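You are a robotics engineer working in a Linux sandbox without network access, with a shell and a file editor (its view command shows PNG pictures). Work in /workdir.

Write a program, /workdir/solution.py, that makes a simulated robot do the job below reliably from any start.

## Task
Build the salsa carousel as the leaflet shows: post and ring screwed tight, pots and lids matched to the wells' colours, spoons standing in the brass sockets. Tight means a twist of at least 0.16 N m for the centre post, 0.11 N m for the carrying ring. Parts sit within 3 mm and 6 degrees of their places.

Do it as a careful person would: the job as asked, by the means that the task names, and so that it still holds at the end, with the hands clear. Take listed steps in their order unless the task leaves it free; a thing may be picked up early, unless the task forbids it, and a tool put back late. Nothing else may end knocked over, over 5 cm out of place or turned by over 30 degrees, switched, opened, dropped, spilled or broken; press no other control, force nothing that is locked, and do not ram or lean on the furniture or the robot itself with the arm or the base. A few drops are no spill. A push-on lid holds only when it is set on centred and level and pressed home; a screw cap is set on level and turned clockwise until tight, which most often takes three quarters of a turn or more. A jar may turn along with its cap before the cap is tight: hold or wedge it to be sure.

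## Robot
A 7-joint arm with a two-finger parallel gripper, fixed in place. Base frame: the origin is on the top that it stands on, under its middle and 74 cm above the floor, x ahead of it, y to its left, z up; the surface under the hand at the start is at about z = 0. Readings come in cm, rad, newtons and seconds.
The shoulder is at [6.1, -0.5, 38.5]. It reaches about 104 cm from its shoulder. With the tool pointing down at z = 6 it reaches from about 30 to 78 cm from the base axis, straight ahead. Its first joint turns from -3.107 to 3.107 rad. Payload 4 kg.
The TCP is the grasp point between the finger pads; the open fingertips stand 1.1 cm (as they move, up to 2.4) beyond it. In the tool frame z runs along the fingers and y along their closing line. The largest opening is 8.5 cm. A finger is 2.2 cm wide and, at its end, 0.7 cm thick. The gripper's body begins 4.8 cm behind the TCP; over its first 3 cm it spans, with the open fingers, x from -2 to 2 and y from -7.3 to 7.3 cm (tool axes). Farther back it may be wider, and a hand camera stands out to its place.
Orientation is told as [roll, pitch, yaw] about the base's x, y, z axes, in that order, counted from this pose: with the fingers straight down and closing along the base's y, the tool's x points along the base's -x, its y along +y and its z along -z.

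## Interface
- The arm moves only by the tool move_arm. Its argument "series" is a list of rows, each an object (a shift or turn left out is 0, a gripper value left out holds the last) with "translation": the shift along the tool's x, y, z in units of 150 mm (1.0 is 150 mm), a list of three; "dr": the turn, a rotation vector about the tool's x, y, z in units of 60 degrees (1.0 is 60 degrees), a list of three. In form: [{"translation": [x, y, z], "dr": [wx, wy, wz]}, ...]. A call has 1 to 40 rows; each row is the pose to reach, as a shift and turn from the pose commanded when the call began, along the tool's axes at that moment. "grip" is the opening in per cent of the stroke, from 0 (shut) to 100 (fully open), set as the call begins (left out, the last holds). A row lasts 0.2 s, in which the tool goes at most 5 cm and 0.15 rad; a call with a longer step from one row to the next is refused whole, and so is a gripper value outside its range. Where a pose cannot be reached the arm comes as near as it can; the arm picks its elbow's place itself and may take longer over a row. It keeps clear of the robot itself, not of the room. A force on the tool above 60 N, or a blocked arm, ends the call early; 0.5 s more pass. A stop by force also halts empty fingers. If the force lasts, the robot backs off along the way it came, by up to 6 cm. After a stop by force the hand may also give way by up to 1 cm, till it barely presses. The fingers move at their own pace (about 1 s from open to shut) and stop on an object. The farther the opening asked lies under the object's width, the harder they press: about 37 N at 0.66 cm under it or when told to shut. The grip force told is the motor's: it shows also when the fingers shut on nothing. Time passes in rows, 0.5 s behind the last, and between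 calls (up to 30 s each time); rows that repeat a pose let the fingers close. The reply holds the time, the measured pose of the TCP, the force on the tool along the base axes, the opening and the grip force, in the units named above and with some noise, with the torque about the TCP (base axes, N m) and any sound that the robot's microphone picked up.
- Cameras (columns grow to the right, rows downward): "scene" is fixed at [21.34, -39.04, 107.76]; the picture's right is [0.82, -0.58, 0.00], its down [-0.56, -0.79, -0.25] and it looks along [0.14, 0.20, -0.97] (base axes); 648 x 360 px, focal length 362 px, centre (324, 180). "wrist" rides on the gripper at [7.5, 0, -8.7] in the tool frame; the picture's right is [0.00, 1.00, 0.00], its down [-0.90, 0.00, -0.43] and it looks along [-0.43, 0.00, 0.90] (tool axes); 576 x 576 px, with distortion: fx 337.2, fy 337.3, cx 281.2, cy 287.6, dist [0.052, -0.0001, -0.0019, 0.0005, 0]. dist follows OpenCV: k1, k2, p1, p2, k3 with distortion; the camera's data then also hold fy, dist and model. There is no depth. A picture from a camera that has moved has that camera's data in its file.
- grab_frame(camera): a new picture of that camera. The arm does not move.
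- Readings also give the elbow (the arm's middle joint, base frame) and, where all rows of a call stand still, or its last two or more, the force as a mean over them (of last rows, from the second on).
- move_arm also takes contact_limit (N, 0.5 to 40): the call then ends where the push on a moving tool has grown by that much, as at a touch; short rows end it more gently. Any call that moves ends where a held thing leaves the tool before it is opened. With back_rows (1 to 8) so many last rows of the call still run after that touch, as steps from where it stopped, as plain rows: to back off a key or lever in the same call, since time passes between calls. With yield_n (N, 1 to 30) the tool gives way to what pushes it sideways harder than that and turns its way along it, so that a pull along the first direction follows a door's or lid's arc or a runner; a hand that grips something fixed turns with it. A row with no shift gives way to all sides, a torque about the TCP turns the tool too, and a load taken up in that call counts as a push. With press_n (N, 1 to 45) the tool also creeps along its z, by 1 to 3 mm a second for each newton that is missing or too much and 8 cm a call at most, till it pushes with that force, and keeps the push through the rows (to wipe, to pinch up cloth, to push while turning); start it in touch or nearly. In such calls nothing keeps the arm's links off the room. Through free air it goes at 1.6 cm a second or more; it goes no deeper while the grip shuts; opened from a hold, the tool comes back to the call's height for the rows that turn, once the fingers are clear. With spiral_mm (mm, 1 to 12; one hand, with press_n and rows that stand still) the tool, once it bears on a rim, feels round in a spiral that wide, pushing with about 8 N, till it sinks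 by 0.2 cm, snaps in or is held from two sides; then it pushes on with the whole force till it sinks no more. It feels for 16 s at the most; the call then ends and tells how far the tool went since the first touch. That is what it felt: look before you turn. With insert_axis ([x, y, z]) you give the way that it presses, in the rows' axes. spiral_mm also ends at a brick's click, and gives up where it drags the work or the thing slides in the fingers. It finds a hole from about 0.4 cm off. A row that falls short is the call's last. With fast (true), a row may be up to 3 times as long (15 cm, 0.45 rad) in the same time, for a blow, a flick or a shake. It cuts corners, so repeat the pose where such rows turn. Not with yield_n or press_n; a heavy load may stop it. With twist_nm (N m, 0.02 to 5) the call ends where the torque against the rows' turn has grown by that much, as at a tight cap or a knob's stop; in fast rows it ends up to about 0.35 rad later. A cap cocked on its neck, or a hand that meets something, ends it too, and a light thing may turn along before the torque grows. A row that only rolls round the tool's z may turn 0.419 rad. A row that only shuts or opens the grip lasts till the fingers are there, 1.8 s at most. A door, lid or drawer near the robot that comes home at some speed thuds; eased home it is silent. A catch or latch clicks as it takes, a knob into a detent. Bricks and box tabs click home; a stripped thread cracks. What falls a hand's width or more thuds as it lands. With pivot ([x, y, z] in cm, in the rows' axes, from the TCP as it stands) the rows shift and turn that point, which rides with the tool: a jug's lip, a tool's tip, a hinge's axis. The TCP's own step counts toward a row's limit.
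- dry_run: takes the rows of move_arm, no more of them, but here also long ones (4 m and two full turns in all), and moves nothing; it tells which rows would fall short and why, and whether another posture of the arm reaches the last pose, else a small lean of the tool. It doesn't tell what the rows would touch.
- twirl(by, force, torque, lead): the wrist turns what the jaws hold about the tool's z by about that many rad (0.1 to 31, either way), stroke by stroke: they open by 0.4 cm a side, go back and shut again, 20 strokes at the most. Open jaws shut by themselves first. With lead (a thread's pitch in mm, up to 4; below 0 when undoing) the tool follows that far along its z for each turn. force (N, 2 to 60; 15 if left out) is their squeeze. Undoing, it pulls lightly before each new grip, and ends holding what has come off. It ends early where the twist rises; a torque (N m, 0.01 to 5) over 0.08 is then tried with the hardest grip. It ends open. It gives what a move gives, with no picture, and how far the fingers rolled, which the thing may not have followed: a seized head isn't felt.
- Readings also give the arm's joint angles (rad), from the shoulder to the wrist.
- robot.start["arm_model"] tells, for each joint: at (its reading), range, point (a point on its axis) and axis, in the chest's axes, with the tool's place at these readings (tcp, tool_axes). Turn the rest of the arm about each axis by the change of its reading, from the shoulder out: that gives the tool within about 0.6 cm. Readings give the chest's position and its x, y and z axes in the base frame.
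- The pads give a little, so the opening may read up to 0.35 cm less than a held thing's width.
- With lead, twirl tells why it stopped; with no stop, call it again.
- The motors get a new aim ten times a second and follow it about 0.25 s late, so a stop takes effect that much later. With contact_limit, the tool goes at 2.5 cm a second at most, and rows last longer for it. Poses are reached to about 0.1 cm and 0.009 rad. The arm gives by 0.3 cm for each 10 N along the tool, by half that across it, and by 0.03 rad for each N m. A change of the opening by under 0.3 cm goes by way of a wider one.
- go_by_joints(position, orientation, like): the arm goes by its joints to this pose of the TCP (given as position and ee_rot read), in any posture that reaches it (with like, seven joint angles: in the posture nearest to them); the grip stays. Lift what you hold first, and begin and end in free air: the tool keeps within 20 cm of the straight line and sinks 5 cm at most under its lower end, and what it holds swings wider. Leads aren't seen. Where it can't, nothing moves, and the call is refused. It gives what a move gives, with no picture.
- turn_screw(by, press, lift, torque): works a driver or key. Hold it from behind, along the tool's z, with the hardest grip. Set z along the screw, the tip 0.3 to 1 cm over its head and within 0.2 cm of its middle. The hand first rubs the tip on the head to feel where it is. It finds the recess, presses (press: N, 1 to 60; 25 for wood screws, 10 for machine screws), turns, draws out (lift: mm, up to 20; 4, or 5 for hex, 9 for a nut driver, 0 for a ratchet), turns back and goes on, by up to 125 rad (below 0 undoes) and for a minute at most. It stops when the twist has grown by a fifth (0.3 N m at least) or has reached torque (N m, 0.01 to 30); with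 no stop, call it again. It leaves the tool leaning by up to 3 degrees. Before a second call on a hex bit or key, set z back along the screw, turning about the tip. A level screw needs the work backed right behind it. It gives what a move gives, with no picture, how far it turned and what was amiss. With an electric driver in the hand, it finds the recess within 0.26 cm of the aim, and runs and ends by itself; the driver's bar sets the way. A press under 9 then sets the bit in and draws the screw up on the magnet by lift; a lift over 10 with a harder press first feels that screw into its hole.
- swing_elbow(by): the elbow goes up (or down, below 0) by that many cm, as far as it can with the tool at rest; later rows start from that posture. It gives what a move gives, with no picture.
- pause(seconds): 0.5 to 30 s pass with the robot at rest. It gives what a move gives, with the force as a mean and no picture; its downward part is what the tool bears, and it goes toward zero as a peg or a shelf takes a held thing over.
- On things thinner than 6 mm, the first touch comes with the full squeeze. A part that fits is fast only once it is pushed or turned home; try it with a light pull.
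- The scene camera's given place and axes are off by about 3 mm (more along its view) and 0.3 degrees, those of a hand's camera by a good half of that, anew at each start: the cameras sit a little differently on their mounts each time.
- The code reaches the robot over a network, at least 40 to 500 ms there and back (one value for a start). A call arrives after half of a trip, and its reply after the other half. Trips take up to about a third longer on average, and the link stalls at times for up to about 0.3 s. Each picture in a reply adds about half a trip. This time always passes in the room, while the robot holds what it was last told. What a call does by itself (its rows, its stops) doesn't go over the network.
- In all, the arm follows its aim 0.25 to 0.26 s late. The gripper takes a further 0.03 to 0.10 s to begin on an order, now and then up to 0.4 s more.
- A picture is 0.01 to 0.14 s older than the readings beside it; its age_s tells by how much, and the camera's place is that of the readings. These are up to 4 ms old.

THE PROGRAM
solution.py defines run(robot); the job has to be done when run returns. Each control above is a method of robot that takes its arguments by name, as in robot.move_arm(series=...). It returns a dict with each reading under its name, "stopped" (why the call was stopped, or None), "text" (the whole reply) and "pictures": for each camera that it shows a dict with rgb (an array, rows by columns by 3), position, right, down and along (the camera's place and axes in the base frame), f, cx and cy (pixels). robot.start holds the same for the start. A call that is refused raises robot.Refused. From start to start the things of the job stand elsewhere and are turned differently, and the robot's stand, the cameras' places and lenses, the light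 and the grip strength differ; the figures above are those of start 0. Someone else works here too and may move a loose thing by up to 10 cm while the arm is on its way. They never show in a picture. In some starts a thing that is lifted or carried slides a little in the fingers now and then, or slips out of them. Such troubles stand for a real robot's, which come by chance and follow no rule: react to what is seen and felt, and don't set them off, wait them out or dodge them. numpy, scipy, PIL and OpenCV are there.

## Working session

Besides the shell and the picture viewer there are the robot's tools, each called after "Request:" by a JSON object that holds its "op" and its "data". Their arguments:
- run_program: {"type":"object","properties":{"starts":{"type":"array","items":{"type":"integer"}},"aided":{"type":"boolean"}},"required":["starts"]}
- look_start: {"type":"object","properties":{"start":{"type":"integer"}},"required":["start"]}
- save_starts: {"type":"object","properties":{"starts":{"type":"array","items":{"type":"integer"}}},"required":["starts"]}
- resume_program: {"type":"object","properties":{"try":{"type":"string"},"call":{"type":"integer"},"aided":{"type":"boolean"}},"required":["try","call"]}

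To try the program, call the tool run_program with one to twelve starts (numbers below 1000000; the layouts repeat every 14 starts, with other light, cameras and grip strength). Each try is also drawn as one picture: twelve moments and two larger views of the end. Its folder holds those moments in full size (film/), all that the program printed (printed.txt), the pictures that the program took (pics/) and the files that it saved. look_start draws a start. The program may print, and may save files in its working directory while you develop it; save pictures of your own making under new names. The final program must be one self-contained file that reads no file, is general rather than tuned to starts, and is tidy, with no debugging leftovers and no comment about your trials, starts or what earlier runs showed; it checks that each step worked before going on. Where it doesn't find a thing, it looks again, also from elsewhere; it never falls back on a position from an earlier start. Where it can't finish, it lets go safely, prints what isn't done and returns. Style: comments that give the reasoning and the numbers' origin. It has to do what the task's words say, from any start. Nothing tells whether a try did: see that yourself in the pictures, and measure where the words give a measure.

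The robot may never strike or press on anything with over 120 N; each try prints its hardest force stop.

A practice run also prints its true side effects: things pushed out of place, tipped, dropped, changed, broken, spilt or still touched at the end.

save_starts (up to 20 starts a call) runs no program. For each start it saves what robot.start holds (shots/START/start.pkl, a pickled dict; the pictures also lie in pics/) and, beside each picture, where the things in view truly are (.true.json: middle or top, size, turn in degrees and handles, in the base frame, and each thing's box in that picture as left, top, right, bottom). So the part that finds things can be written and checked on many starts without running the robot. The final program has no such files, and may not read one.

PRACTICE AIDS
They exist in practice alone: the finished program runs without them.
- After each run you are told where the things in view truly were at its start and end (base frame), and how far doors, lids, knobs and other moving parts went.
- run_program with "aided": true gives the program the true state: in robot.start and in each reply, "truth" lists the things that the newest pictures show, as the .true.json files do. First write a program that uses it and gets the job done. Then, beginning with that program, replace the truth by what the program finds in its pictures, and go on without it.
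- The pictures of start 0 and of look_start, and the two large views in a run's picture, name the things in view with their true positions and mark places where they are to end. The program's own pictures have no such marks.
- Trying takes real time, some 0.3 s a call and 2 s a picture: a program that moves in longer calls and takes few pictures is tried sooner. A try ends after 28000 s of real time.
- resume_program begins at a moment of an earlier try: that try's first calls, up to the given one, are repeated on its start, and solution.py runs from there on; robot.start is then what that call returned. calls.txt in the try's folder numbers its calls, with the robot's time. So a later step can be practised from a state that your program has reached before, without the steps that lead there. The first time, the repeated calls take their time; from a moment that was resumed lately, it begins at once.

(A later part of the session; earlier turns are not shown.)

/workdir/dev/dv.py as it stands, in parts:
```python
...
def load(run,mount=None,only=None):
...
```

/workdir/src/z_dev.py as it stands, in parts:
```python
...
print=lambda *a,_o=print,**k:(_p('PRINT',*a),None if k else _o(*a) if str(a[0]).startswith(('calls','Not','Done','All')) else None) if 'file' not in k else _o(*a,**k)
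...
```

View /workdir/runs/015_start3/film.png

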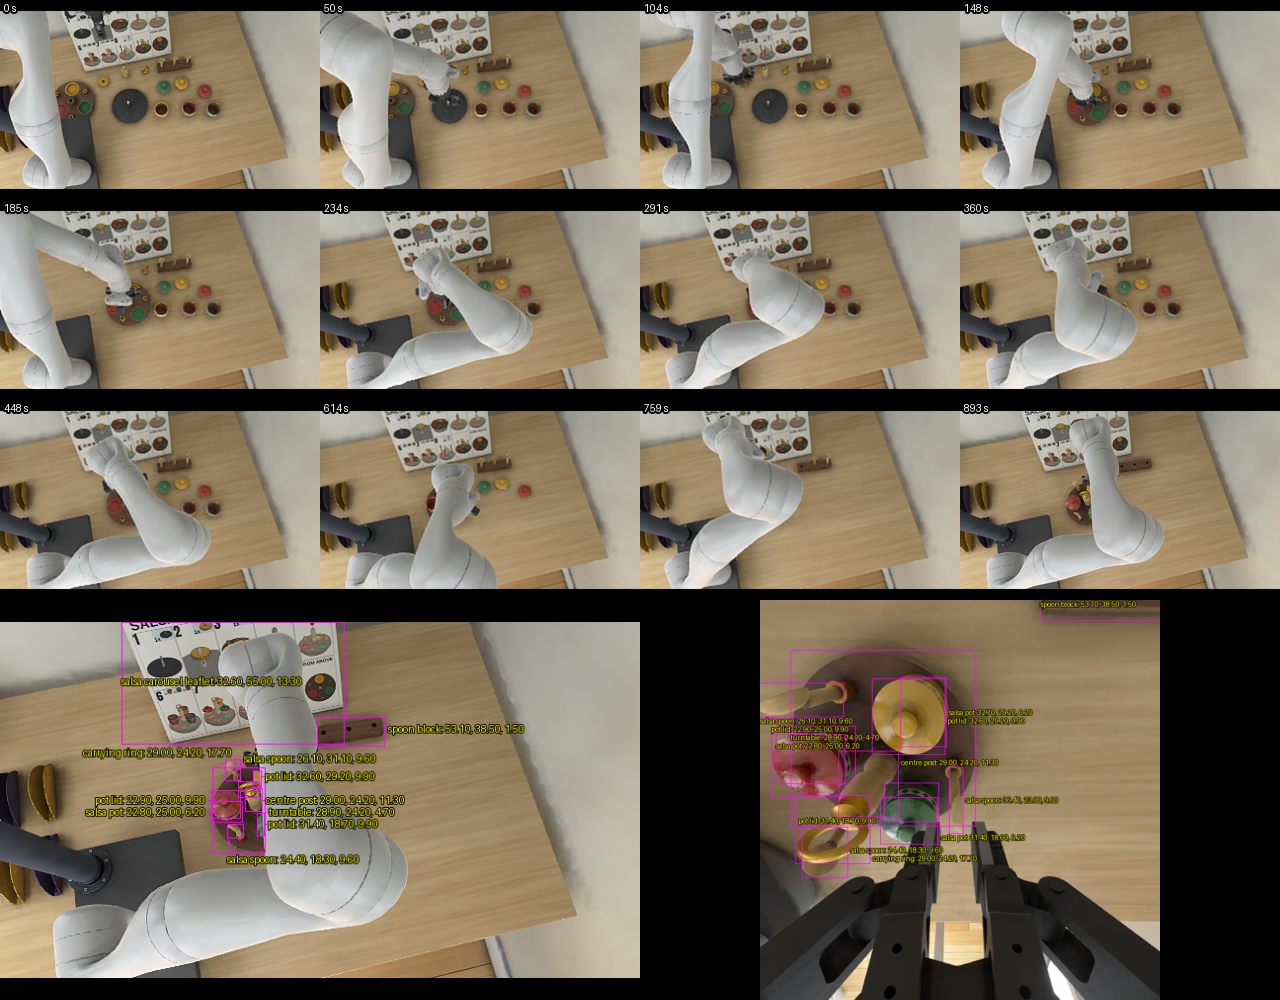

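```bash
cd /workdir && cut -c1-200 runs/015_start3/log.txt | sed -n '176,235p'; echo ......; grep -n "TAKE\|SCREW" runs/015_start3/log.txt
```

```text
  c 129 move_ 1 {'grip': 0.0} [29.09,24.34,13.54] [-0.0,0.0,0.84] F [0.9,0.2,0.1] T -0.01 w 2.76 j7 1.813 t 275.7  
  c 130 move_ 21 {'press_n': 4.5, 'twist_nm': 0.1} [28.96,24.06,13.49] [-0.0,-0.0,-1.76] F [-2.7,-5.6,5.0] T 0.02 w 2.76 j7 -0.654 t 281.1  
  c 131 move_ 15 {'press_n': 4.5, 'twist_nm': 0.1} [28.85,24.17,13.46] [0.0,-0.0,-2.92] F [0.5,-1.2,-0.3] T -0.1 w 2.76 j7 -1.691 t 284.1 STOP row 11: the torque grew by the amount asked; the commande
  c 132 move_ 1  [28.85,24.17,13.46] [0.0,-0.0,-2.95] F [-0.4,0.2,0.5] T 0.18 w 2.76 j7 -1.717 t 285.0  
  c 133 pause 0 {'seconds': 0.5} [28.85,24.17,13.46] [0.0,-0.0,-2.95] F [0.5,-0.3,0.2] T 0.17 w 2.76 j7 -1.717 t 286.4  
  c 134 pause 0 {'seconds': 0.5} [28.85,24.17,13.46] [0.0,-0.0,-2.95] F [0.2,0.1,0.0] T 0.18 w 2.76 j7 -1.717 t 287.6  
  c 135 pause 0 {'seconds': 0.5} [28.85,24.17,13.46] [0.0,-0.0,-2.95] F [-0.1,-0.1,-0.1] T 0.14 w 2.76 j7 -1.717 t 288.8  
  c 136 pause 0 {'seconds': 0.5} [28.85,24.17,13.46] [0.0,-0.0,-2.95] F [0.2,0.0,0.1] T 0.17 w 2.76 j7 -1.717 t 290.1  
  c 137 move_ 1  [28.84,24.18,13.46] [0.0,-0.0,-2.99] F [3.0,-1.5,0.7] T 0.17 w 2.76 j7 -1.754 t 291.0  
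  c 138 pause 0 {'seconds': 0.5} [28.84,24.18,13.46] [0.0,-0.0,-2.99] F [2.6,-0.3,0.3] T 0.18 w 2.76 j7 -1.754 t 292.2  
  c 139 pause 0 {'seconds': 0.5} [28.84,24.18,13.46] [0.0,0.0,-2.99] F [2.8,-0.1,0.3] T 0.2 w 2.76 j7 -1.754 t 293.5  
  c 140 pause 0 {'seconds': 0.5} [28.84,24.18,13.46] [0.0,0.0,-2.99] F [2.6,-0.2,0.2] T 0.2 w 2.76 j7 -1.754 t 294.8  
  c 141 pause 0 {'seconds': 0.5} [28.84,24.18,13.46] [0.0,0.0,-2.99] F [2.6,-0.4,-0.1] T 0.2 w 2.76 j7 -1.754 t 296.0  
  c 142 move_ 1  [28.84,24.18,13.46] [0.0,-0.0,-3.02] F [1.2,2.5,0.6] T 0.22 w 2.76 j7 -1.782 t 296.9  
  c 143 pause 0 {'seconds': 0.5} [28.84,24.18,13.46] [0.0,-0.0,-3.02] F [1.8,2.0,-0.0] T 0.24 w 2.76 j7 -1.782 t 298.2  
  c 144 pause 0 {'seconds': 0.5} [28.84,24.18,13.46] [0.0,-0.0,-3.02] F [1.4,2.0,-0.2] T 0.23 w 2.76 j7 -1.782 t 299.4  
  c 145 pause 0 {'seconds': 0.5} [28.84,24.18,13.46] [-0.0,0.0,-3.02] F [1.6,2.1,0.2] T 0.16 w 2.76 j7 -1.784 t 300.7  
  c 146 pause 0 {'seconds': 0.5} [28.84,24.18,13.46] [-0.0,0.0,-3.02] F [1.7,1.9,-0.4] T 0.21 w 2.76 j7 -1.784 t 302.0  
  c 147 move_ 1  [28.85,24.19,13.46] [0.0,-0.0,-3.06] F [-2.6,1.0,0.0] T 0.23 w 2.76 j7 -1.813 t 303.0  
  c 148 pause 0 {'seconds': 0.5} [28.85,24.19,13.46] [0.0,-0.0,-3.06] F [-2.5,1.1,0.0] T 0.26 w 2.76 j7 -1.813 t 304.2  
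  c 149 pause 0 {'seconds': 0.5} [28.85,24.18,13.46] [0.0,-0.0,-3.06] F [-2.3,1.1,0.1] T 0.25 w 2.76 j7 -1.813 t 305.5  
  c 150 pause 0 {'seconds': 0.5} [28.85,24.18,13.46] [0.0,-0.0,-3.06] F [-2.2,1.1,0.3] T 0.26 w 2.76 j7 -1.813 t 306.7  
  c 151 pause 0 {'seconds': 0.5} [28.85,24.18,13.46] [0.0,-0.0,-3.06] F [-2.4,1.2,0.6] T 0.23 w 2.76 j7 -1.815 t 308.1  
LET_GO centre post
  c 152 move_ 1 {'grip': 44.2} [28.95,24.16,13.46] [0.0,-0.0,-3.07] F [-0.9,0.6,-0.0] T -0.02 w 3.82 j7 -1.819 t 309.6  
  c 153 move_ 3  [28.92,24.14,19.57] [-0.0,0.0,-3.07] F [0.1,0.1,0.7] T 0.01 w 3.82 j7 -1.658 t 311.0  
  c 154 look
  measure turntable True sup 0.96 n 725 [28.97,24.3,2.8] err [0.07,-0.0,0.03] yaw -0.1 tilt 0.0/0  
  measure centre post True sup 0.97 n 110 [29.03,24.24,6.63] err [0.05,0.04,0.1] tilt 0.2/0  
PRINT centre post True [ 0.06 -0.07  0.13] 0.003
  in_place centre post True sup 0.97 n 110 [28.97,24.3,6.5] err [-0.03,0.1,-0.03] tilt 0.0/0  
TAKE carrying ring
  c 155 move_ 1 {'grip': 28.2} [28.9,24.13,19.51] [0.0,-0.0,-3.07] F [0.2,-0.0,0.3] T 0.02 w 2.39 j7 -1.656 t 313.2  
  c 156 move_ 1  [28.86,24.13,19.94] [-0.0,-0.0,-3.07] F [0.3,-0.4,0.0] T 0.01 w 2.39 j7 -1.648 t 314.2  
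  c 157 move_ 6  [39.39,39.09,14.99] [0.0,-0.0,-2.7] F [0.7,0.3,0.5] T -0.02 w 2.39 j7 -1.176 t 316.2  
  c 158 move_ 2  [39.28,39.16,11.12] [0.0,-0.0,-2.7] F [0.1,0.2,0.6] T -0.01 w 2.39 j7 -1.208 t 317.4  
  c 159 look
  measure carrying ring True sup 0.89 n 94 [39.38,39.12,0.0] err [-0.02,0.02,-0.04] yaw 0.1 tilt 0.0/0  
  c 160 move_ 2  [39.24,38.9,7.85] [0.0,-0.0,-2.7] F [0.0,0.0,-0.8] T 0.01 w 2.39 j7 -1.241 t 319.0  
  c 161 move_ 2 {'contact_limit': 4} [39.29,38.93,4.13] [0.0,-0.0,-2.7] F [0.2,0.0,0.1] T 0.0 w 2.39 j7 -1.265 t 321.2  
  c 162 look
  measure carrying ring True sup 0.89 n 84 [39.37,39.12,0.0] err [-0.03,0.02,-0.04] yaw -0.1 tilt 0.0/0  
  c 163 move_ 1  [39.4,39.15,4.18] [0.0,-0.0,-2.7] F [0.1,0.6,-0.6] T -0.01 w 2.39 j7 -1.26 t 322.6  
  c 164 move_ 1 {'grip': 0.0} [39.39,39.14,4.17] [0.0,-0.0,-2.7] F [0.0,0.2,0.2] T 0.03 w 0.59 j7 -1.26 t 324.1  
LIFT carrying ring
  c 165 move_ 1  [39.4,39.16,4.98] [0.0,-0.0,-2.7] F [-0.3,0.7,0.3] T -0.02 w 0.59 j7 -1.253 t 325.1  
SET_IN carrying ring
  c 166 move_ 1  [39.39,39.19,5.76] [0.0,-0.0,-2.7] F [-0.2,0.7,-0.5] T -0.03 w 0.59 j7 -1.248 t 326.1  
  c 167 move_ 13  [28.87,24.4,21.76] [-0.0,0.0,-3.14] F [-0.3,-0.6,-0.6] T -0.01 w 0.59 j7 -1.663 t 329.4  
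  c 168 move_ 1  [28.92,24.43,21.33] [-0.0,0.0,-3.13] F [0.0,-0.1,-0.3] T -0.02 w 0.59 j7 -1.67 t 330.4  
  c 169 look
  measure turntable True sup 0.95 n 668 [28.92,24.31,2.8] err [0.02,0.01,0.03] yaw -0.1 tilt 0.0/0  
  measure carrying ring True sup 0.93 n 14 [28.86,24.46,17.24] err [0.01,0.05,-0.0] yaw 0.1 tilt 1.2/0 hand [-0.02,-0.01,4.13][0.021,0.002,-1.0] 
  c 170 move_ 1  [28.84,24.38,20.68] [0.0,0.02,3.14] F [-0.6,-0.6,-0.3] T 0.03 w 0.59 j7 -1.714 t 332.3  
  c 171 move_ 1  [28.84,24.37,20.7] [0.0,0.02,3.14] F [0.1,-0.5,-0.7] T -0.04 w 0.59 j7 -1.714 t 333.3  
  c 172 move_ 1  [28.82,24.37,20.65] [0.0,0.03,-3.14] F [-1.1,0.1,0.1] T 0.0 w 0.59 j7 -1.719 t 334.2  
  c 173 move_ 4 {'contact_limit': 5} [28.7,24.29,20.2] [0.0,0.02,-3.14] F [-0.2,0.2,1.2] T 0.04 w 0.59 j7 -1.728 t 335.6 STOP row 3: the force on the tool changed by as much as was asked; the commande
  c 174 move_ 2 {'press_n': 8, 'spiral_mm': 3} [28.97,24.17,19.61] [-0.0,0.02,-3.14] F [-0.4,0.1,6.4] T 0.03 w 0.59 j7 -1.721 t 341.7 STOP row 2: it sank and bears again, or is held from two sides; th
  c 175 move_ 2 {'contact_limit': 5} [28.97,24.17,19.61] [-0.0,0.02,-3.14] F [0.2,0.3,0.5] T 0.05 w 0.59 j7 -1.719 t 343.3 STOP row 2: the force on the tool changed by as much as was asked; the comman
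SCREW carrying ring
......
38:TAKE bearing ring
69:TAKE turntable
101:TAKE centre post
128:SCREW centre post
207:TAKE carrying ring
235:SCREW carrying ring
346:TAKE yellow pot
379:TAKE red pot
415:TAKE green pot
451:TAKE yellow lid
486:TAKE red lid
521:TAKE green lid
556:TAKE spoon 1
595:TAKE spoon 2
636:TAKE spoon 3
```

```bash
cd /workdir && python - <<'E'
import pickle
s=pickle.load(open('shots/0/start.pkl','rb'))
print({k:(v if k not in('pictures','text') else '...') for k,v in s.items()})
E
cat runs/015_start3/printed.txt | head -30; head -5 runs/015_start3/calls.txt; cat dev/moves.py
```

```text
{'stopped': None, 'text': '...', 'clock': 0.0, 'position': [52.53, -14.03, 28.06], 'ee_rot': [0.0, -0.002, 0.0], 'ft_force': [-0.3, 0.5, -0.6], 'wrist_torque': [-0.04, -0.01, 0.0], 'gripper_width': 8.53, 'grasp_force': 0.0, 'joint angles': [0.168, 0.609, 0.745, 1.583, -0.443, 1.124, -2.459], 'elbow': [30.33, 3.28, 72.8], 'chest position': [-0.0, 0.01, 38.5], 'chest axes': [[1.0, -0.0002, 0.0], [0.0002, 1.0, 0.0], [0.0, 0.0, 1.0]], 'pictures': '...', 'arm_model': {'at': [0.16668, 0.60842, 0.74473, 1.58319, -0.44384, 1.12469, -2.45865], 'range': [[-3.05433, 3.05433], [-2.19911, 2.19911], [-3.05433, 3.05433], [0.03491, 2.53073], [-3.05433, 3.05433], [-2.04204, 2.04204], [-3.05433, 3.05433]], 'point': [[6.0, 0.0, -12.83], [6.09, -0.53, 0.0], [18.05, 0.84, 17.27], [30.18, 3.35, 34.28], [45.05, -7.99, 25.07], [52.48, -14.01, 20.51], [52.51, -14.01, 3.76]], 'axis': [[0.0, 0.0, 1.0], [-0.166, 0.9861, 0.0], [-0.5636, -0.0949, -0.8206], [0.4265, 0.8173, -0.3874], [-0.7004, 0.5694, 0.4303], [0.6309, 0.7758, 0.0003], [-0.0012, 0.0006, 1.0]], 'slides': [False, False, False, False, False, False, False], 'tcp': [52.53, -14.02, -10.44], 'tool_axes': [[-1.0, -0.0001, -0.0012], [-0.0001, 1.0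, -0.0006], [0.0012, -0.0006, -1.0]]}}
calls 504 pics 62 real 1479 cpu 99
1 1.4 s move_arm
2 2.4 s move_arm
3 7.0 s move_arm
4 7.2 s grab_frame
5 9.5 s move_arm
import sys,pickle,numpy as np
# things whose true place changed between two looks while the hand was far from them
for run in sys.argv[1:]:
    V=pickle.load(open(f'/workdir/runs/{run}/views.pkl','rb')); known=[]; out=[]
    for n,p,o in V:
        for t in o.get('truth') or []:
            c=np.array(t['centre'])
            same=[k for k in known if k[0]==t['name']]
            if any(np.linalg.norm(k[1]-c)<0.6 for k in same): continue
            known.append((t['name'],c))
            limit={'salsa pot':3,'pot lid':3,'salsa spoon':3}.get(t['name'],1)
            if len(same)>=limit and t['foot_top_z'][0]<0.7 and 'position' in o and np.linalg.norm(c-o['position'])>1: out.append((n,t['name'],t['centre'],t['tilt']))
    print(run,len(V),out)
```

```bash
cd /workdir && cut -c1-170 runs/015_start3/log.txt | sed -n '236,256p;318,378p;451,485p;556,594p'
```

```text
  c 176 move_ 1 {'grip': 61.2} [28.97,24.16,19.6] [-0.0,0.02,-3.14] F [-0.0,-0.0,0.1] T -0.02 w 5.16 j7 -1.719 t 344.8  
  c 177 move_ 1  [28.86,24.41,19.61] [0.0,0.0,-3.14] F [1.1,-0.7,-0.5] T 0.01 w 5.16 j7 -1.693 t 345.8  
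  c 178 move_ 1  [28.96,24.35,19.59] [0.0,0.0,-3.14] F [-0.1,-0.2,-0.5] T 0.01 w 5.16 j7 -1.689 t 346.7  
  c 179 move_ 5  [28.92,24.21,19.52] [0.0,0.01,-1.57] F [0.8,-0.6,0.6] T -0.04 w 5.16 j7 -0.518 t 348.8  
  c 180 move_ 5  [28.92,24.29,19.51] [0.0,0.01,0.01] F [-0.2,0.6,-0.8] T -0.01 w 5.16 j7 0.956 t 351.1  
  c 181 move_ 1 {'grip': 0.0} [28.95,24.24,19.49] [0.0,0.0,0.0] F [0.3,-0.8,0.2] T -0.01 w 0.57 j7 0.953 t 352.8  
  c 182 move_ 21 {'press_n': 4.5, 'twist_nm': 0.1} [29.0,24.25,19.46] [0.0,0.01,-2.59] F [2.3,-3.2,5.8] T 0.01 w 0.57 j7 -1.408 t 357.7  
  c 183 move_ 9 {'press_n': 4.5, 'twist_nm': 0.1} [29.01,24.21,19.44] [0.0,0.01,2.59] F [1.4,-2.7,7.6] T 0.01 w 0.57 j7 -2.306 t 360.3  
  c 184 move_ 1 {'grip': 61.2} [29.0,24.22,19.43] [0.0,0.01,2.59] F [-0.2,-0.0,-0.0] T -0.01 w 5.25 j7 -2.307 t 362.2  
  c 185 move_ 1  [28.95,24.3,19.28] [0.0,0.0,2.6] F [-0.5,-0.8,0.3] T -0.03 w 5.25 j7 -2.3 t 363.4  
  c 186 move_ 1  [28.85,24.31,19.39] [0.0,0.0,2.6] F [-0.3,0.2,0.6] T 0.02 w 5.25 j7 -2.302 t 364.3  
  c 187 move_ 5  [28.96,24.41,19.39] [-0.0,0.0,-2.11] F [-0.8,0.2,-0.8] T -0.03 w 5.25 j7 -1.065 t 366.4  
  c 188 move_ 5  [28.93,24.32,19.36] [-0.0,0.0,-0.54] F [0.7,-0.3,-0.3] T -0.04 w 5.25 j7 0.407 t 368.7  
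  c 189 move_ 1 {'grip': 0.0} [28.9,24.28,19.38] [-0.0,0.0,-0.54] F [-0.4,-0.7,0.4] T -0.02 w 0.6 j7 0.405 t 370.4  
  c 190 move_ 21 {'press_n': 4.5, 'twist_nm': 0.1} [29.06,24.23,19.35] [0.0,0.0,3.14] F [3.9,-3.0,3.4] T 0.04 w 0.6 j7 -1.946 t 375.4  
  c 191 move_ 1 {'grip': 61.2} [29.06,24.24,19.34] [0.0,0.0,3.14] F [0.0,-0.3,0.2] T 0.01 w 5.19 j7 -1.946 t 377.5  
  c 192 move_ 1  [28.92,24.29,19.2] [0.0,0.0,3.14] F [-0.5,-0.4,0.5] T 0.04 w 5.19 j7 -1.953 t 378.5  
  c 193 move_ 1  [28.93,24.29,19.21] [0.0,0.0,3.14] F [0.8,0.7,0.4] T -0.01 w 5.19 j7 -1.953 t 379.4  
  c 194 move_ 5  [28.93,24.32,19.33] [-0.0,0.0,-1.57] F [0.0,-0.3,0.4] T -0.01 w 5.19 j7 -0.543 t 381.6  
  c 195 move_ 5  [28.92,24.35,19.33] [0.0,0.0,0.0] F [1.2,0.2,0.1] T 0.04 w 5.19 j7 0.932 t 383.9  
  c 196 move_ 1 {'grip': 0.0} [28.89,24.24,19.35] [-0.0,0.0,-0.0] F [0.0,-1.8,1.2] T 0.04 w 0.6 j7 0.93 t 385.7  
  c 258 move_ 1  [29.08,24.25,19.05] [0.0,-0.0,-2.96] F [0.4,-0.7,0.2] T 0.15 w 0.59 j7 -1.798 t 499.6  
  c 259 pause 0 {'seconds': 0.5} [29.08,24.26,19.05] [0.0,0.0,-2.96] F [0.4,-0.6,-0.2] T 0.1 w 0.59 j7 -1.799 t 500.9  
  c 260 pause 0 {'seconds': 0.5} [29.08,24.26,19.05] [0.0,0.0,-2.96] F [-0.2,-0.3,0.2] T 0.1 w 0.59 j7 -1.799 t 502.2  
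  c 261 pause 0 {'seconds': 0.5} [29.08,24.26,19.05] [0.0,0.0,-2.96] F [0.2,-0.1,-0.1] T 0.1 w 0.59 j7 -1.799 t 503.4  
  c 262 pause 0 {'seconds': 0.5} [29.08,24.26,19.05] [0.0,0.0,-2.96] F [0.0,-0.5,0.2] T 0.11 w 0.59 j7 -1.799 t 504.6  
  c 263 move_ 1  [29.08,24.25,19.05] [0.0,0.0,-3.0] F [0.2,0.1,1.2] T 0.15 w 0.59 j7 -1.833 t 505.6  
  c 264 pause 0 {'seconds': 0.5} [29.08,24.25,19.05] [0.0,0.0,-3.0] F [-0.0,-0.5,0.2] T 0.16 w 0.59 j7 -1.833 t 506.8  
  c 265 pause 0 {'seconds': 0.5} [29.08,24.25,19.05] [0.0,0.0,-3.0] F [0.0,-0.4,0.5] T 0.13 w 0.59 j7 -1.833 t 508.1  
  c 266 pause 0 {'seconds': 0.5} [29.08,24.25,19.05] [0.0,0.0,-3.0] F [0.1,-0.4,0.2] T 0.15 w 0.59 j7 -1.834 t 509.4  
  c 267 pause 0 {'seconds': 0.5} [29.08,24.25,19.05] [0.0,0.0,-3.0] F [0.2,-0.3,-0.2] T 0.17 w 0.59 j7 -1.834 t 510.7  
  c 268 move_ 1  [29.08,24.25,19.05] [0.0,0.0,-3.04] F [-0.9,-0.4,0.2] T 0.15 w 0.59 j7 -1.869 t 511.7  
  c 269 pause 0 {'seconds': 0.5} [29.08,24.25,19.05] [0.0,0.0,-3.04] F [0.1,-0.2,0.2] T 0.14 w 0.59 j7 -1.869 t 512.9  
  c 270 pause 0 {'seconds': 0.5} [29.08,24.25,19.05] [0.0,0.0,-3.04] F [-0.0,-0.2,0.3] T 0.14 w 0.59 j7 -1.869 t 514.1  
  c 271 pause 0 {'seconds': 0.5} [29.08,24.25,19.05] [0.0,0.0,-3.04] F [0.1,-0.3,0.3] T 0.13 w 0.59 j7 -1.869 t 515.4  
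  c 272 pause 0 {'seconds': 0.5} [29.08,24.25,19.05] [0.0,0.0,-3.04] F [-0.0,-0.4,0.0] T 0.12 w 0.59 j7 -1.869 t 516.7  
  c 273 move_ 1  [29.08,24.26,19.05] [0.0,0.0,-3.08] F [-1.5,-2.1,1.0] T 0.16 w 0.59 j7 -1.906 t 517.6  
  c 274 pause 0 {'seconds': 0.5} [29.09,24.26,19.05] [0.0,-0.0,-3.08] F [-2.7,-2.2,0.9] T 0.18 w 0.59 j7 -1.906 t 518.8  
  c 275 pause 0 {'seconds': 0.5} [29.09,24.26,19.05] [0.0,-0.0,-3.08] F [-2.7,-2.4,0.7] T 0.21 w 0.59 j7 -1.906 t 520.1  
  c 276 pause 0 {'seconds': 0.5} [29.09,24.26,19.05] [0.0,-0.0,-3.08] F [-2.4,-1.9,1.0] T 0.11 w 0.59 j7 -1.906 t 521.3  
  c 277 pause 0 {'seconds': 0.5} [29.1,24.26,19.05] [0.0,-0.0,-3.08] F [-2.5,-2.2,0.9] T 0.18 w 0.59 j7 -1.906 t 522.6  
LET_GO carrying ring
  c 278 move_ 1 {'grip': 18.7} [29.13,24.36,19.05] [0.0,-0.0,-3.09] F [-0.2,-0.2,0.2] T -0.04 w 1.58 j7 -1.913 t 524.3  
  c 279 move_ 3  [29.08,24.18,24.99] [0.0,-0.0,-3.09] F [0.6,0.8,-0.8] T 0.01 w 1.58 j7 -1.812 t 525.7  
  c 280 look
  measure turntable True sup 0.95 n 687 [28.94,24.31,2.8] err [0.04,0.01,0.03] yaw -0.2 tilt 0.0/0  
  measure carrying ring True sup 0.76 n 73 [29.01,24.24,15.33] err [0.22,0.06,0.28] yaw -0.9 tilt 4.5/0  
PRINT carrying ring True [ 0.07 -0.07  0.33] 0.078
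  in_place carrying ring True sup 0.76 n 73 [28.94,24.31,15.0] err [-0.06,0.11,-0.04] yaw -0.8 tilt 0.0/0  
TAKE yellow pot
  c 281 move_ 1 {'grip': 90.6} [29.06,24.2,24.94] [0.0,-0.0,-3.09] F [-0.1,-0.2,-0.0] T -0.04 w 7.76 j7 -1.812 t 528.9  
  c 282 move_ 7  [42.59,18.35,15.05] [0.0,-0.1,-3.14] F [-0.2,-0.9,0.0] T 0.01 w 7.76 j7 -1.445 t 531.3  
  c 283 move_ 2  [42.22,18.36,11.55] [0.0,-0.1,-3.14] F [-0.8,0.6,0.4] T 0.0 w 7.76 j7 -1.485 t 532.4  
  c 284 look
  measure yellow pot True sup 0.87 n 229 [42.34,18.43,0.0] err [0.04,0.03,0.03] tilt 0.0/0  
  c 285 move_ 2  [42.51,18.39,8.01] [0.0,-0.1,-3.14] F [-0.8,-0.5,-0.6] T 0.0 w 7.76 j7 -1.504 t 534.0  
  c 286 move_ 2 {'contact_limit': 4} [42.35,18.59,4.63] [0.0,-0.1,-3.14] F [-0.2,0.3,-0.2] T 0.03 w 7.76 j7 -1.531 t 536.2  
  c 287 look
  measure yellow pot True sup 0.81 n 232 [42.35,18.43,0.0] err [0.05,0.03,0.03] tilt 0.0/0  
  c 288 move_ 1  [42.33,18.45,4.57] [0.0,-0.1,-3.14] F [-0.3,0.2,-0.2] T 0.04 w 7.76 j7 -1.532 t 537.7  
  c 289 move_ 1 {'grip': 0.0} [42.34,18.46,4.59] [-0.0,-0.1,-3.14] F [-0.0,-0.1,0.3] T 0.03 w 5.98 j7 -1.536 t 539.6  
LIFT yellow pot
  c 290 move_ 1  [42.36,18.44,5.33] [-0.0,-0.1,-3.14] F [-0.7,-0.5,-1.6] T -0.01 w 5.98 j7 -1.529 t 540.6  
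SET_IN yellow pot
  c 291 move_ 2  [42.23,18.52,8.59] [0.0,-0.1,-3.14] F [-0.4,-0.2,-1.1] T 0.0 w 5.98 j7 -1.504 t 542.0  
  c 292 move_ 11  [32.11,29.53,22.17] [-0.01,-0.1,-2.1] F [-0.3,0.1,-1.4] T 0.0 w 5.98 j7 -0.841 t 544.9  
  c 293 move_ 6  [32.02,29.71,10.04] [-0.01,-0.1,-2.1] F [1.0,-0.8,-0.9] T -0.01 w 5.98 j7 -0.937 t 546.9  
  c 294 look
  measure turntable True sup 0.91 n 276 [28.94,24.31,2.8] err [0.04,0.01,0.03] yaw -0.2 tilt 0.0/0  
  measure yellow pot True sup 0.84 n 167 [32.0,29.75,5.48] err [0.01,0.05,0.01] tilt 0.2/0 hand [0.48,0.01,4.54][-0.095,-0.005,-0.995] 
  c 295 move_ 1  [32.06,29.63,9.3] [-0.01,-0.1,-2.1] F [0.3,0.5,-0.7] T 0.01 w 5.98 j7 -0.941 t 548.6  
  c 296 move_ 1  [32.07,29.66,9.33] [-0.01,-0.1,-2.1] F [1.2,0.3,-0.4] T -0.02 w 5.98 j7 -0.939 t 549.6  
  c 297 move_ 1  [31.99,29.69,9.46] [0.0,-0.09,-2.09] F [0.2,1.2,-1.2] T 0.03 w 5.98 j7 -0.942 t 550.6  
  c 298 move_ 5 {'contact_limit': 5} [31.99,29.64,8.17] [-0.0,-0.09,-2.1] F [-0.3,-0.1,0.1] T 0.02 w 5.98 j7 -0.948 t 552.4 STOP row 5: the force on the tool changed by a
LET_GO yellow pot
  c 299 move_ 1 {'grip': 82.1} [32.0,29.64,8.17] [-0.0,-0.09,-2.1] F [-0.2,0.4,0.0] T 0.01 w 7.01 j7 -0.949 t 553.6  
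  c 300 move_ 3  [32.18,29.56,14.22] [-0.0,-0.09,-2.1] F [0.3,0.6,0.9] T 0.02 w 7.01 j7 -0.902 t 554.9  
  c 301 look
  measure turntable True sup 0.93 n 496 [28.94,24.31,2.8] err [0.04,0.01,0.03] yaw -0.2 tilt 0.0/0  
  measure yellow pot True sup 0.90 n 239 [32.04,29.71,3.65] err [0.03,0.1,0.08] tilt 0.3/0  
PRINT yellow pot True [-0.02 -0.03  0.05] 0.006
  in_place yellow pot True sup 0.90 n 239 [32.06,29.67,3.6] err [0.06,0.07,0.03] tilt 0.0/0  
TAKE yellow lid
  c 350 move_ 1 {'grip': 41.8} [32.19,18.93,14.24] [0.0,-0.1,2.35] F [0.0,-0.2,0.1] T 0.01 w 3.59 j7 -2.279 t 626.3  
  c 351 move_ 1  [32.14,19.03,15.01] [0.0,-0.1,2.35] F [0.2,-1.0,0.1] T -0.01 w 3.59 j7 -2.26 t 627.3  
  c 352 move_ 11  [54.41,29.5,15.04] [-0.0,-0.0,-2.87] F [-0.7,0.2,-0.3] T 0.0 w 3.59 j7 -0.942 t 630.2  
  c 353 move_ 2  [54.38,29.46,11.22] [-0.0,0.0,-2.88] F [-0.4,1.1,0.4] T 0.0 w 3.59 j7 -0.976 t 631.4  
  c 354 look
  measure yellow lid True sup 0.98 n 101 [54.49,29.55,0.0] err [-0.01,0.05,0.01] tilt 0.0/0  
  c 355 move_ 2  [54.55,29.5,7.75] [-0.0,0.0,-2.88] F [0.0,0.3,0.1] T -0.04 w 3.59 j7 -0.986 t 633.0  
  c 356 move_ 2 {'contact_limit': 4} [54.58,29.65,4.14] [-0.0,0.0,-2.88] F [0.9,-0.3,0.4] T -0.02 w 3.59 j7 -1.011 t 635.2  
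  c 357 look
  measure yellow lid True sup 0.96 n 76 [54.49,29.55,0.0] err [-0.01,0.05,0.01] tilt 0.0/0  
  c 358 move_ 1  [54.6,29.65,4.19] [-0.0,0.0,-2.88] F [-0.5,-1.1,-0.1] T 0.02 w 3.59 j7 -1.011 t 636.6  
  c 359 move_ 1  [54.48,29.55,4.21] [-0.0,0.0,-2.88] F [-0.6,0.1,0.3] T 0.05 w 3.59 j7 -1.016 t 637.6  
  c 360 move_ 1 {'grip': 0.0} [54.5,29.56,4.24] [0.0,0.0,-2.88] F [0.0,0.0,0.3] T -0.02 w 1.7 j7 -1.007 t 639.1  
LIFT yellow lid
  c 361 move_ 1  [54.46,29.65,5.04] [-0.0,0.0,-2.88] F [-0.1,-0.3,-0.4] T 0.02 w 1.7 j7 -1.004 t 640.1  
SET_IN yellow lid
  c 362 move_ 1  [54.27,29.56,7.34] [-0.0,0.0,-2.88] F [-0.8,-0.2,-0.6] T 0.0 w 1.7 j7 -1.0 t 641.1  
  c 363 move_ 8  [31.96,29.86,21.16] [0.01,-0.0,-2.09] F [0.2,0.5,-1.2] T 0.02 w 1.7 j7 -0.791 t 643.5  
  c 364 move_ 3  [31.98,29.7,14.35] [0.0,0.0,-2.1] F [-0.5,-0.4,0.2] T 0.0 w 1.7 j7 -0.887 t 644.9  
  c 365 look
  measure turntable True sup 0.93 n 270 [28.95,24.34,2.8] err [0.05,0.04,0.03] yaw -0.2 tilt 0.0/0  
  measure yellow lid True sup 0.92 n 59 [32.05,29.75,10.15] err [0.04,0.05,0.06] tilt 0.1/0 hand [0.05,-0.01,4.2][-0.001,0.0,-1.0] 
  c 366 move_ 1  [32.07,29.68,13.54] [0.0,0.0,-2.1] F [-0.2,0.0,-0.5] T -0.03 w 1.7 j7 -0.895 t 646.4  
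  c 367 move_ 1  [32.18,29.65,13.56] [0.0,0.0,-2.1] F [-0.1,-0.1,-0.6] T 0.02 w 1.7 j7 -0.892 t 647.4  
  c 368 move_ 1  [32.16,29.66,13.56] [0.0,0.0,-2.1] F [-0.5,0.8,-0.5] T 0.01 w 1.7 j7 -0.892 t 648.3  
  c 369 move_ 4 {'contact_limit': 5} [32.14,29.7,12.44] [0.0,0.0,-2.1] F [0.5,-0.6,0.7] T 0.03 w 1.7 j7 -0.909 t 650.0 STOP row 4: the force on the tool changed by as muc
LET_GO yellow lid
  c 370 move_ 1 {'grip': 31.8} [32.14,29.7,12.44] [0.0,0.0,-2.1] F [-0.2,-0.1,0.4] T -0.01 w 2.74 j7 -0.909 t 651.2  
  c 371 move_ 3  [32.12,29.7,18.41] [0.0,0.0,-2.09] F [-0.4,0.3,-0.2] T 0.0 w 2.74 j7 -0.819 t 652.5  
  c 372 look
  measure turntable True sup 0.89 n 339 [28.94,24.27,2.8] err [0.04,-0.03,0.03] yaw -0.2 tilt 0.0/0  
  measure yellow lid True sup 0.95 n 99 [32.11,29.68,8.25] err [0.01,-0.02,0.06] tilt 0.2/0  
PRINT yellow lid True [-0.07  0.03  0.05] 0.003
  in_place yellow lid True sup 0.95 n 99 [32.06,29.63,8.2] err [-0.04,-0.07,0.01] tilt 0.0/0  
TAKE spoon 1
  c 419 move_ 1 {'grip': 30.2} [32.03,19.18,18.48] [0.0,0.0,2.09] F [-0.0,0.1,0.0] T -0.01 w 2.53 j7 -2.353 t 720.1  
  c 420 move_ 9  [46.97,38.74,18.4] [0.0,-0.0,3.08] F [-0.5,0.1,0.1] T 0.01 w 2.53 j7 -1.381 t 722.9  
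  c 421 look
  measure spoon block True sup 0.83 n 127 [53.1,38.49,0.0] err [-0.0,-0.01,0.0] yaw 0.2 tilt 0.0/0  
  c 422 move_ 1 {'grip': 30.2} [46.99,38.71,18.41] [0.0,-0.0,3.07] F [-0.1,0.3,0.1] T -0.01 w 2.53 j7 -1.382 t 724.6  
  c 423 move_ 14  [47.13,38.84,18.4] [0.0,0.0,-1.65] F [-1.0,0.1,-0.1] T 0.02 w 2.53 j7 0.058 t 728.2  
  c 424 move_ 14  [47.07,38.83,18.49] [0.0,0.0,-0.1] F [0.2,0.2,1.1] T -0.01 w 2.53 j7 1.536 t 731.8  
  c 425 look
  measure spoon block True sup 0.93 n 167 [53.11,38.49,0.0] err [0.01,-0.01,0.0] yaw 0.4 tilt 0.0/0  
  c 426 move_ 2  [47.1,39.04,15.09] [0.0,0.0,-0.06] F [0.0,0.6,1.3] T 0.01 w 2.53 j7 1.555 t 733.5  
  c 427 move_ 2 {'contact_limit': 4} [47.14,38.81,11.31] [0.0,-0.0,-0.05] F [0.9,0.7,0.4] T 0.01 w 2.53 j7 1.546 t 735.8  
  c 428 look
  measure spoon block True sup 0.93 n 132 [53.13,38.5,0.0] err [0.03,-0.0,0.0] yaw 0.3 tilt 0.0/0  
  c 429 move_ 1  [47.01,38.86,11.38] [0.0,-0.0,-0.04] F [-0.4,-0.1,-0.1] T 0.03 w 2.53 j7 1.56 t 737.5  
  c 430 move_ 1  [47.04,38.86,11.31] [0.0,-0.0,-0.03] F [-0.4,1.1,-0.7] T -0.02 w 2.53 j7 1.564 t 738.5  
  c 431 move_ 1 {'grip': 0.0} [47.03,38.87,11.3] [0.0,-0.0,-0.03] F [-0.2,0.1,-0.1] T 0.01 w 0.82 j7 1.564 t 739.8  
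LIFT spoon 1
  c 432 move_ 4  [47.08,38.81,14.64] [0.0,-0.0,-0.03] F [-0.3,-0.2,-0.5] T 0.02 w 0.82 j7 1.583 t 741.4  
SET_IN spoon 1
  c 433 move_ 1  [47.13,38.88,15.24] [0.0,-0.0,-0.03] F [0.9,0.0,1.0] T 0.03 w 0.82 j7 1.587 t 742.5  
  c 434 move_ 12  [39.88,41.18,16.7] [-0.0,0.0,-1.32] F [-0.7,-0.1,-0.2] T 0.0 w 0.82 j7 0.159 t 745.7  
  c 435 move_ 12  [25.38,30.57,18.94] [0.0,-0.01,-2.62] F [0.4,-0.1,-0.5] T 0.04 w 0.82 j7 -1.382 t 748.8  
  c 436 move_ 1  [25.39,30.77,18.6] [-0.0,-0.01,-2.62] F [-0.8,-0.3,-1.2] T 0.02 w 0.82 j7 -1.388 t 749.8  
  c 437 look
  measure turntable True sup 0.85 n 381 [28.95,24.28,2.8] err [0.05,-0.02,0.03] yaw -0.1 tilt 0.0/0  
  measure spoon 1 True sup 0.91 n 39 [25.24,30.64,8.05] err [0.06,0.0,0.15] yaw -0.1 tilt 1.5/0 hand [-0.06,0.03,10.54][0.017,-0.0,-1.0] 
  c 438 move_ 1  [25.08,30.65,17.78] [0.0,0.02,-2.62] F [-0.4,-0.1,-0.1] T -0.03 w 0.82 j7 -1.447 t 751.4  
  c 439 move_ 1  [25.07,30.67,17.65] [-0.0,0.02,-2.62] F [0.4,0.1,0.3] T 0.02 w 0.82 j7 -1.449 t 752.4  
  c 440 move_ 1  [25.12,30.58,17.79] [-0.0,0.02,-2.62] F [0.3,0.9,0.6] T -0.02 w 0.82 j7 -1.447 t 753.4  
  c 441 move_ 9 {'contact_limit': 5} [25.16,30.72,14.9] [-0.0,0.02,-2.62] F [-1.6,-0.4,1.4] T 0.01 w 0.82 j7 -1.515 t 755.9 STOP row 9: the force on the tool changed by a
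LET_GO spoon 1
  c 442 move_ 1 {'grip': 21.4} [25.17,30.72,14.89] [-0.0,0.02,-2.62] F [-0.2,-0.2,0.3] T 0.01 w 1.89 j7 -1.515 t 757.1  
  c 443 move_ 3  [24.89,30.67,21.06] [-0.0,0.02,-2.62] F [0.4,-1.4,0.4] T 0.0 w 1.89 j7 -1.381 t 758.6  
  c 444 look
  measure turntable True sup 0.88 n 405 [28.94,24.29,2.8] err [0.04,-0.01,0.03] yaw 0.3 tilt 0.0/0  
  measure spoon 1 True sup 0.89 n 50 [25.68,30.97,4.29] err [0.17,0.17,0.09] yaw -0.7 tilt 2.5/0  
PRINT spoon 1 True [ 0.02 -0.42  0.09] 0.043
  in_place spoon 1 True sup 0.89 n 50 [25.32,30.75,4.2] err [0.02,0.05,0.0] yaw -0.7 tilt 0.0/0  
```

```bash
cd /workdir && python - <<'E'
import pickle
s=pickle.load(open('shots/0/start.pkl','rb'))
print(s['text'])
E
grep -h -B1 -A3 "swing" runs/*/log.txt runs/*/printed.txt | head -20; grep -l "swing_elbow" runs/*/solution.py; grep -l "go_by_joints" runs/*/solution.py;  grep -l "twirl" runs/*/solution.py
```

```text
clock: 0.0
position: [52.53, -14.03, 28.06]
ee_rot: [0.0, -0.002, 0.0]
ft_force: [-0.3, 0.5, -0.6]
wrist_torque: [-0.04, -0.01, 0.0]
gripper_width: 8.53
grasp_force: 0.0
joint angles: [0.168, 0.609, 0.745, 1.583, -0.443, 1.124, -2.459]
elbow: [30.33, 3.28, 72.8]
chest position: [-0.0, 0.01, 38.5]
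chest axes: [[1.0, -0.0002, 0.0], [0.0002, 1.0, 0.0], [0.0, 0.0, 1.0]]
runs/007_start0/solution.py
runs/008_start0/solution.py
```

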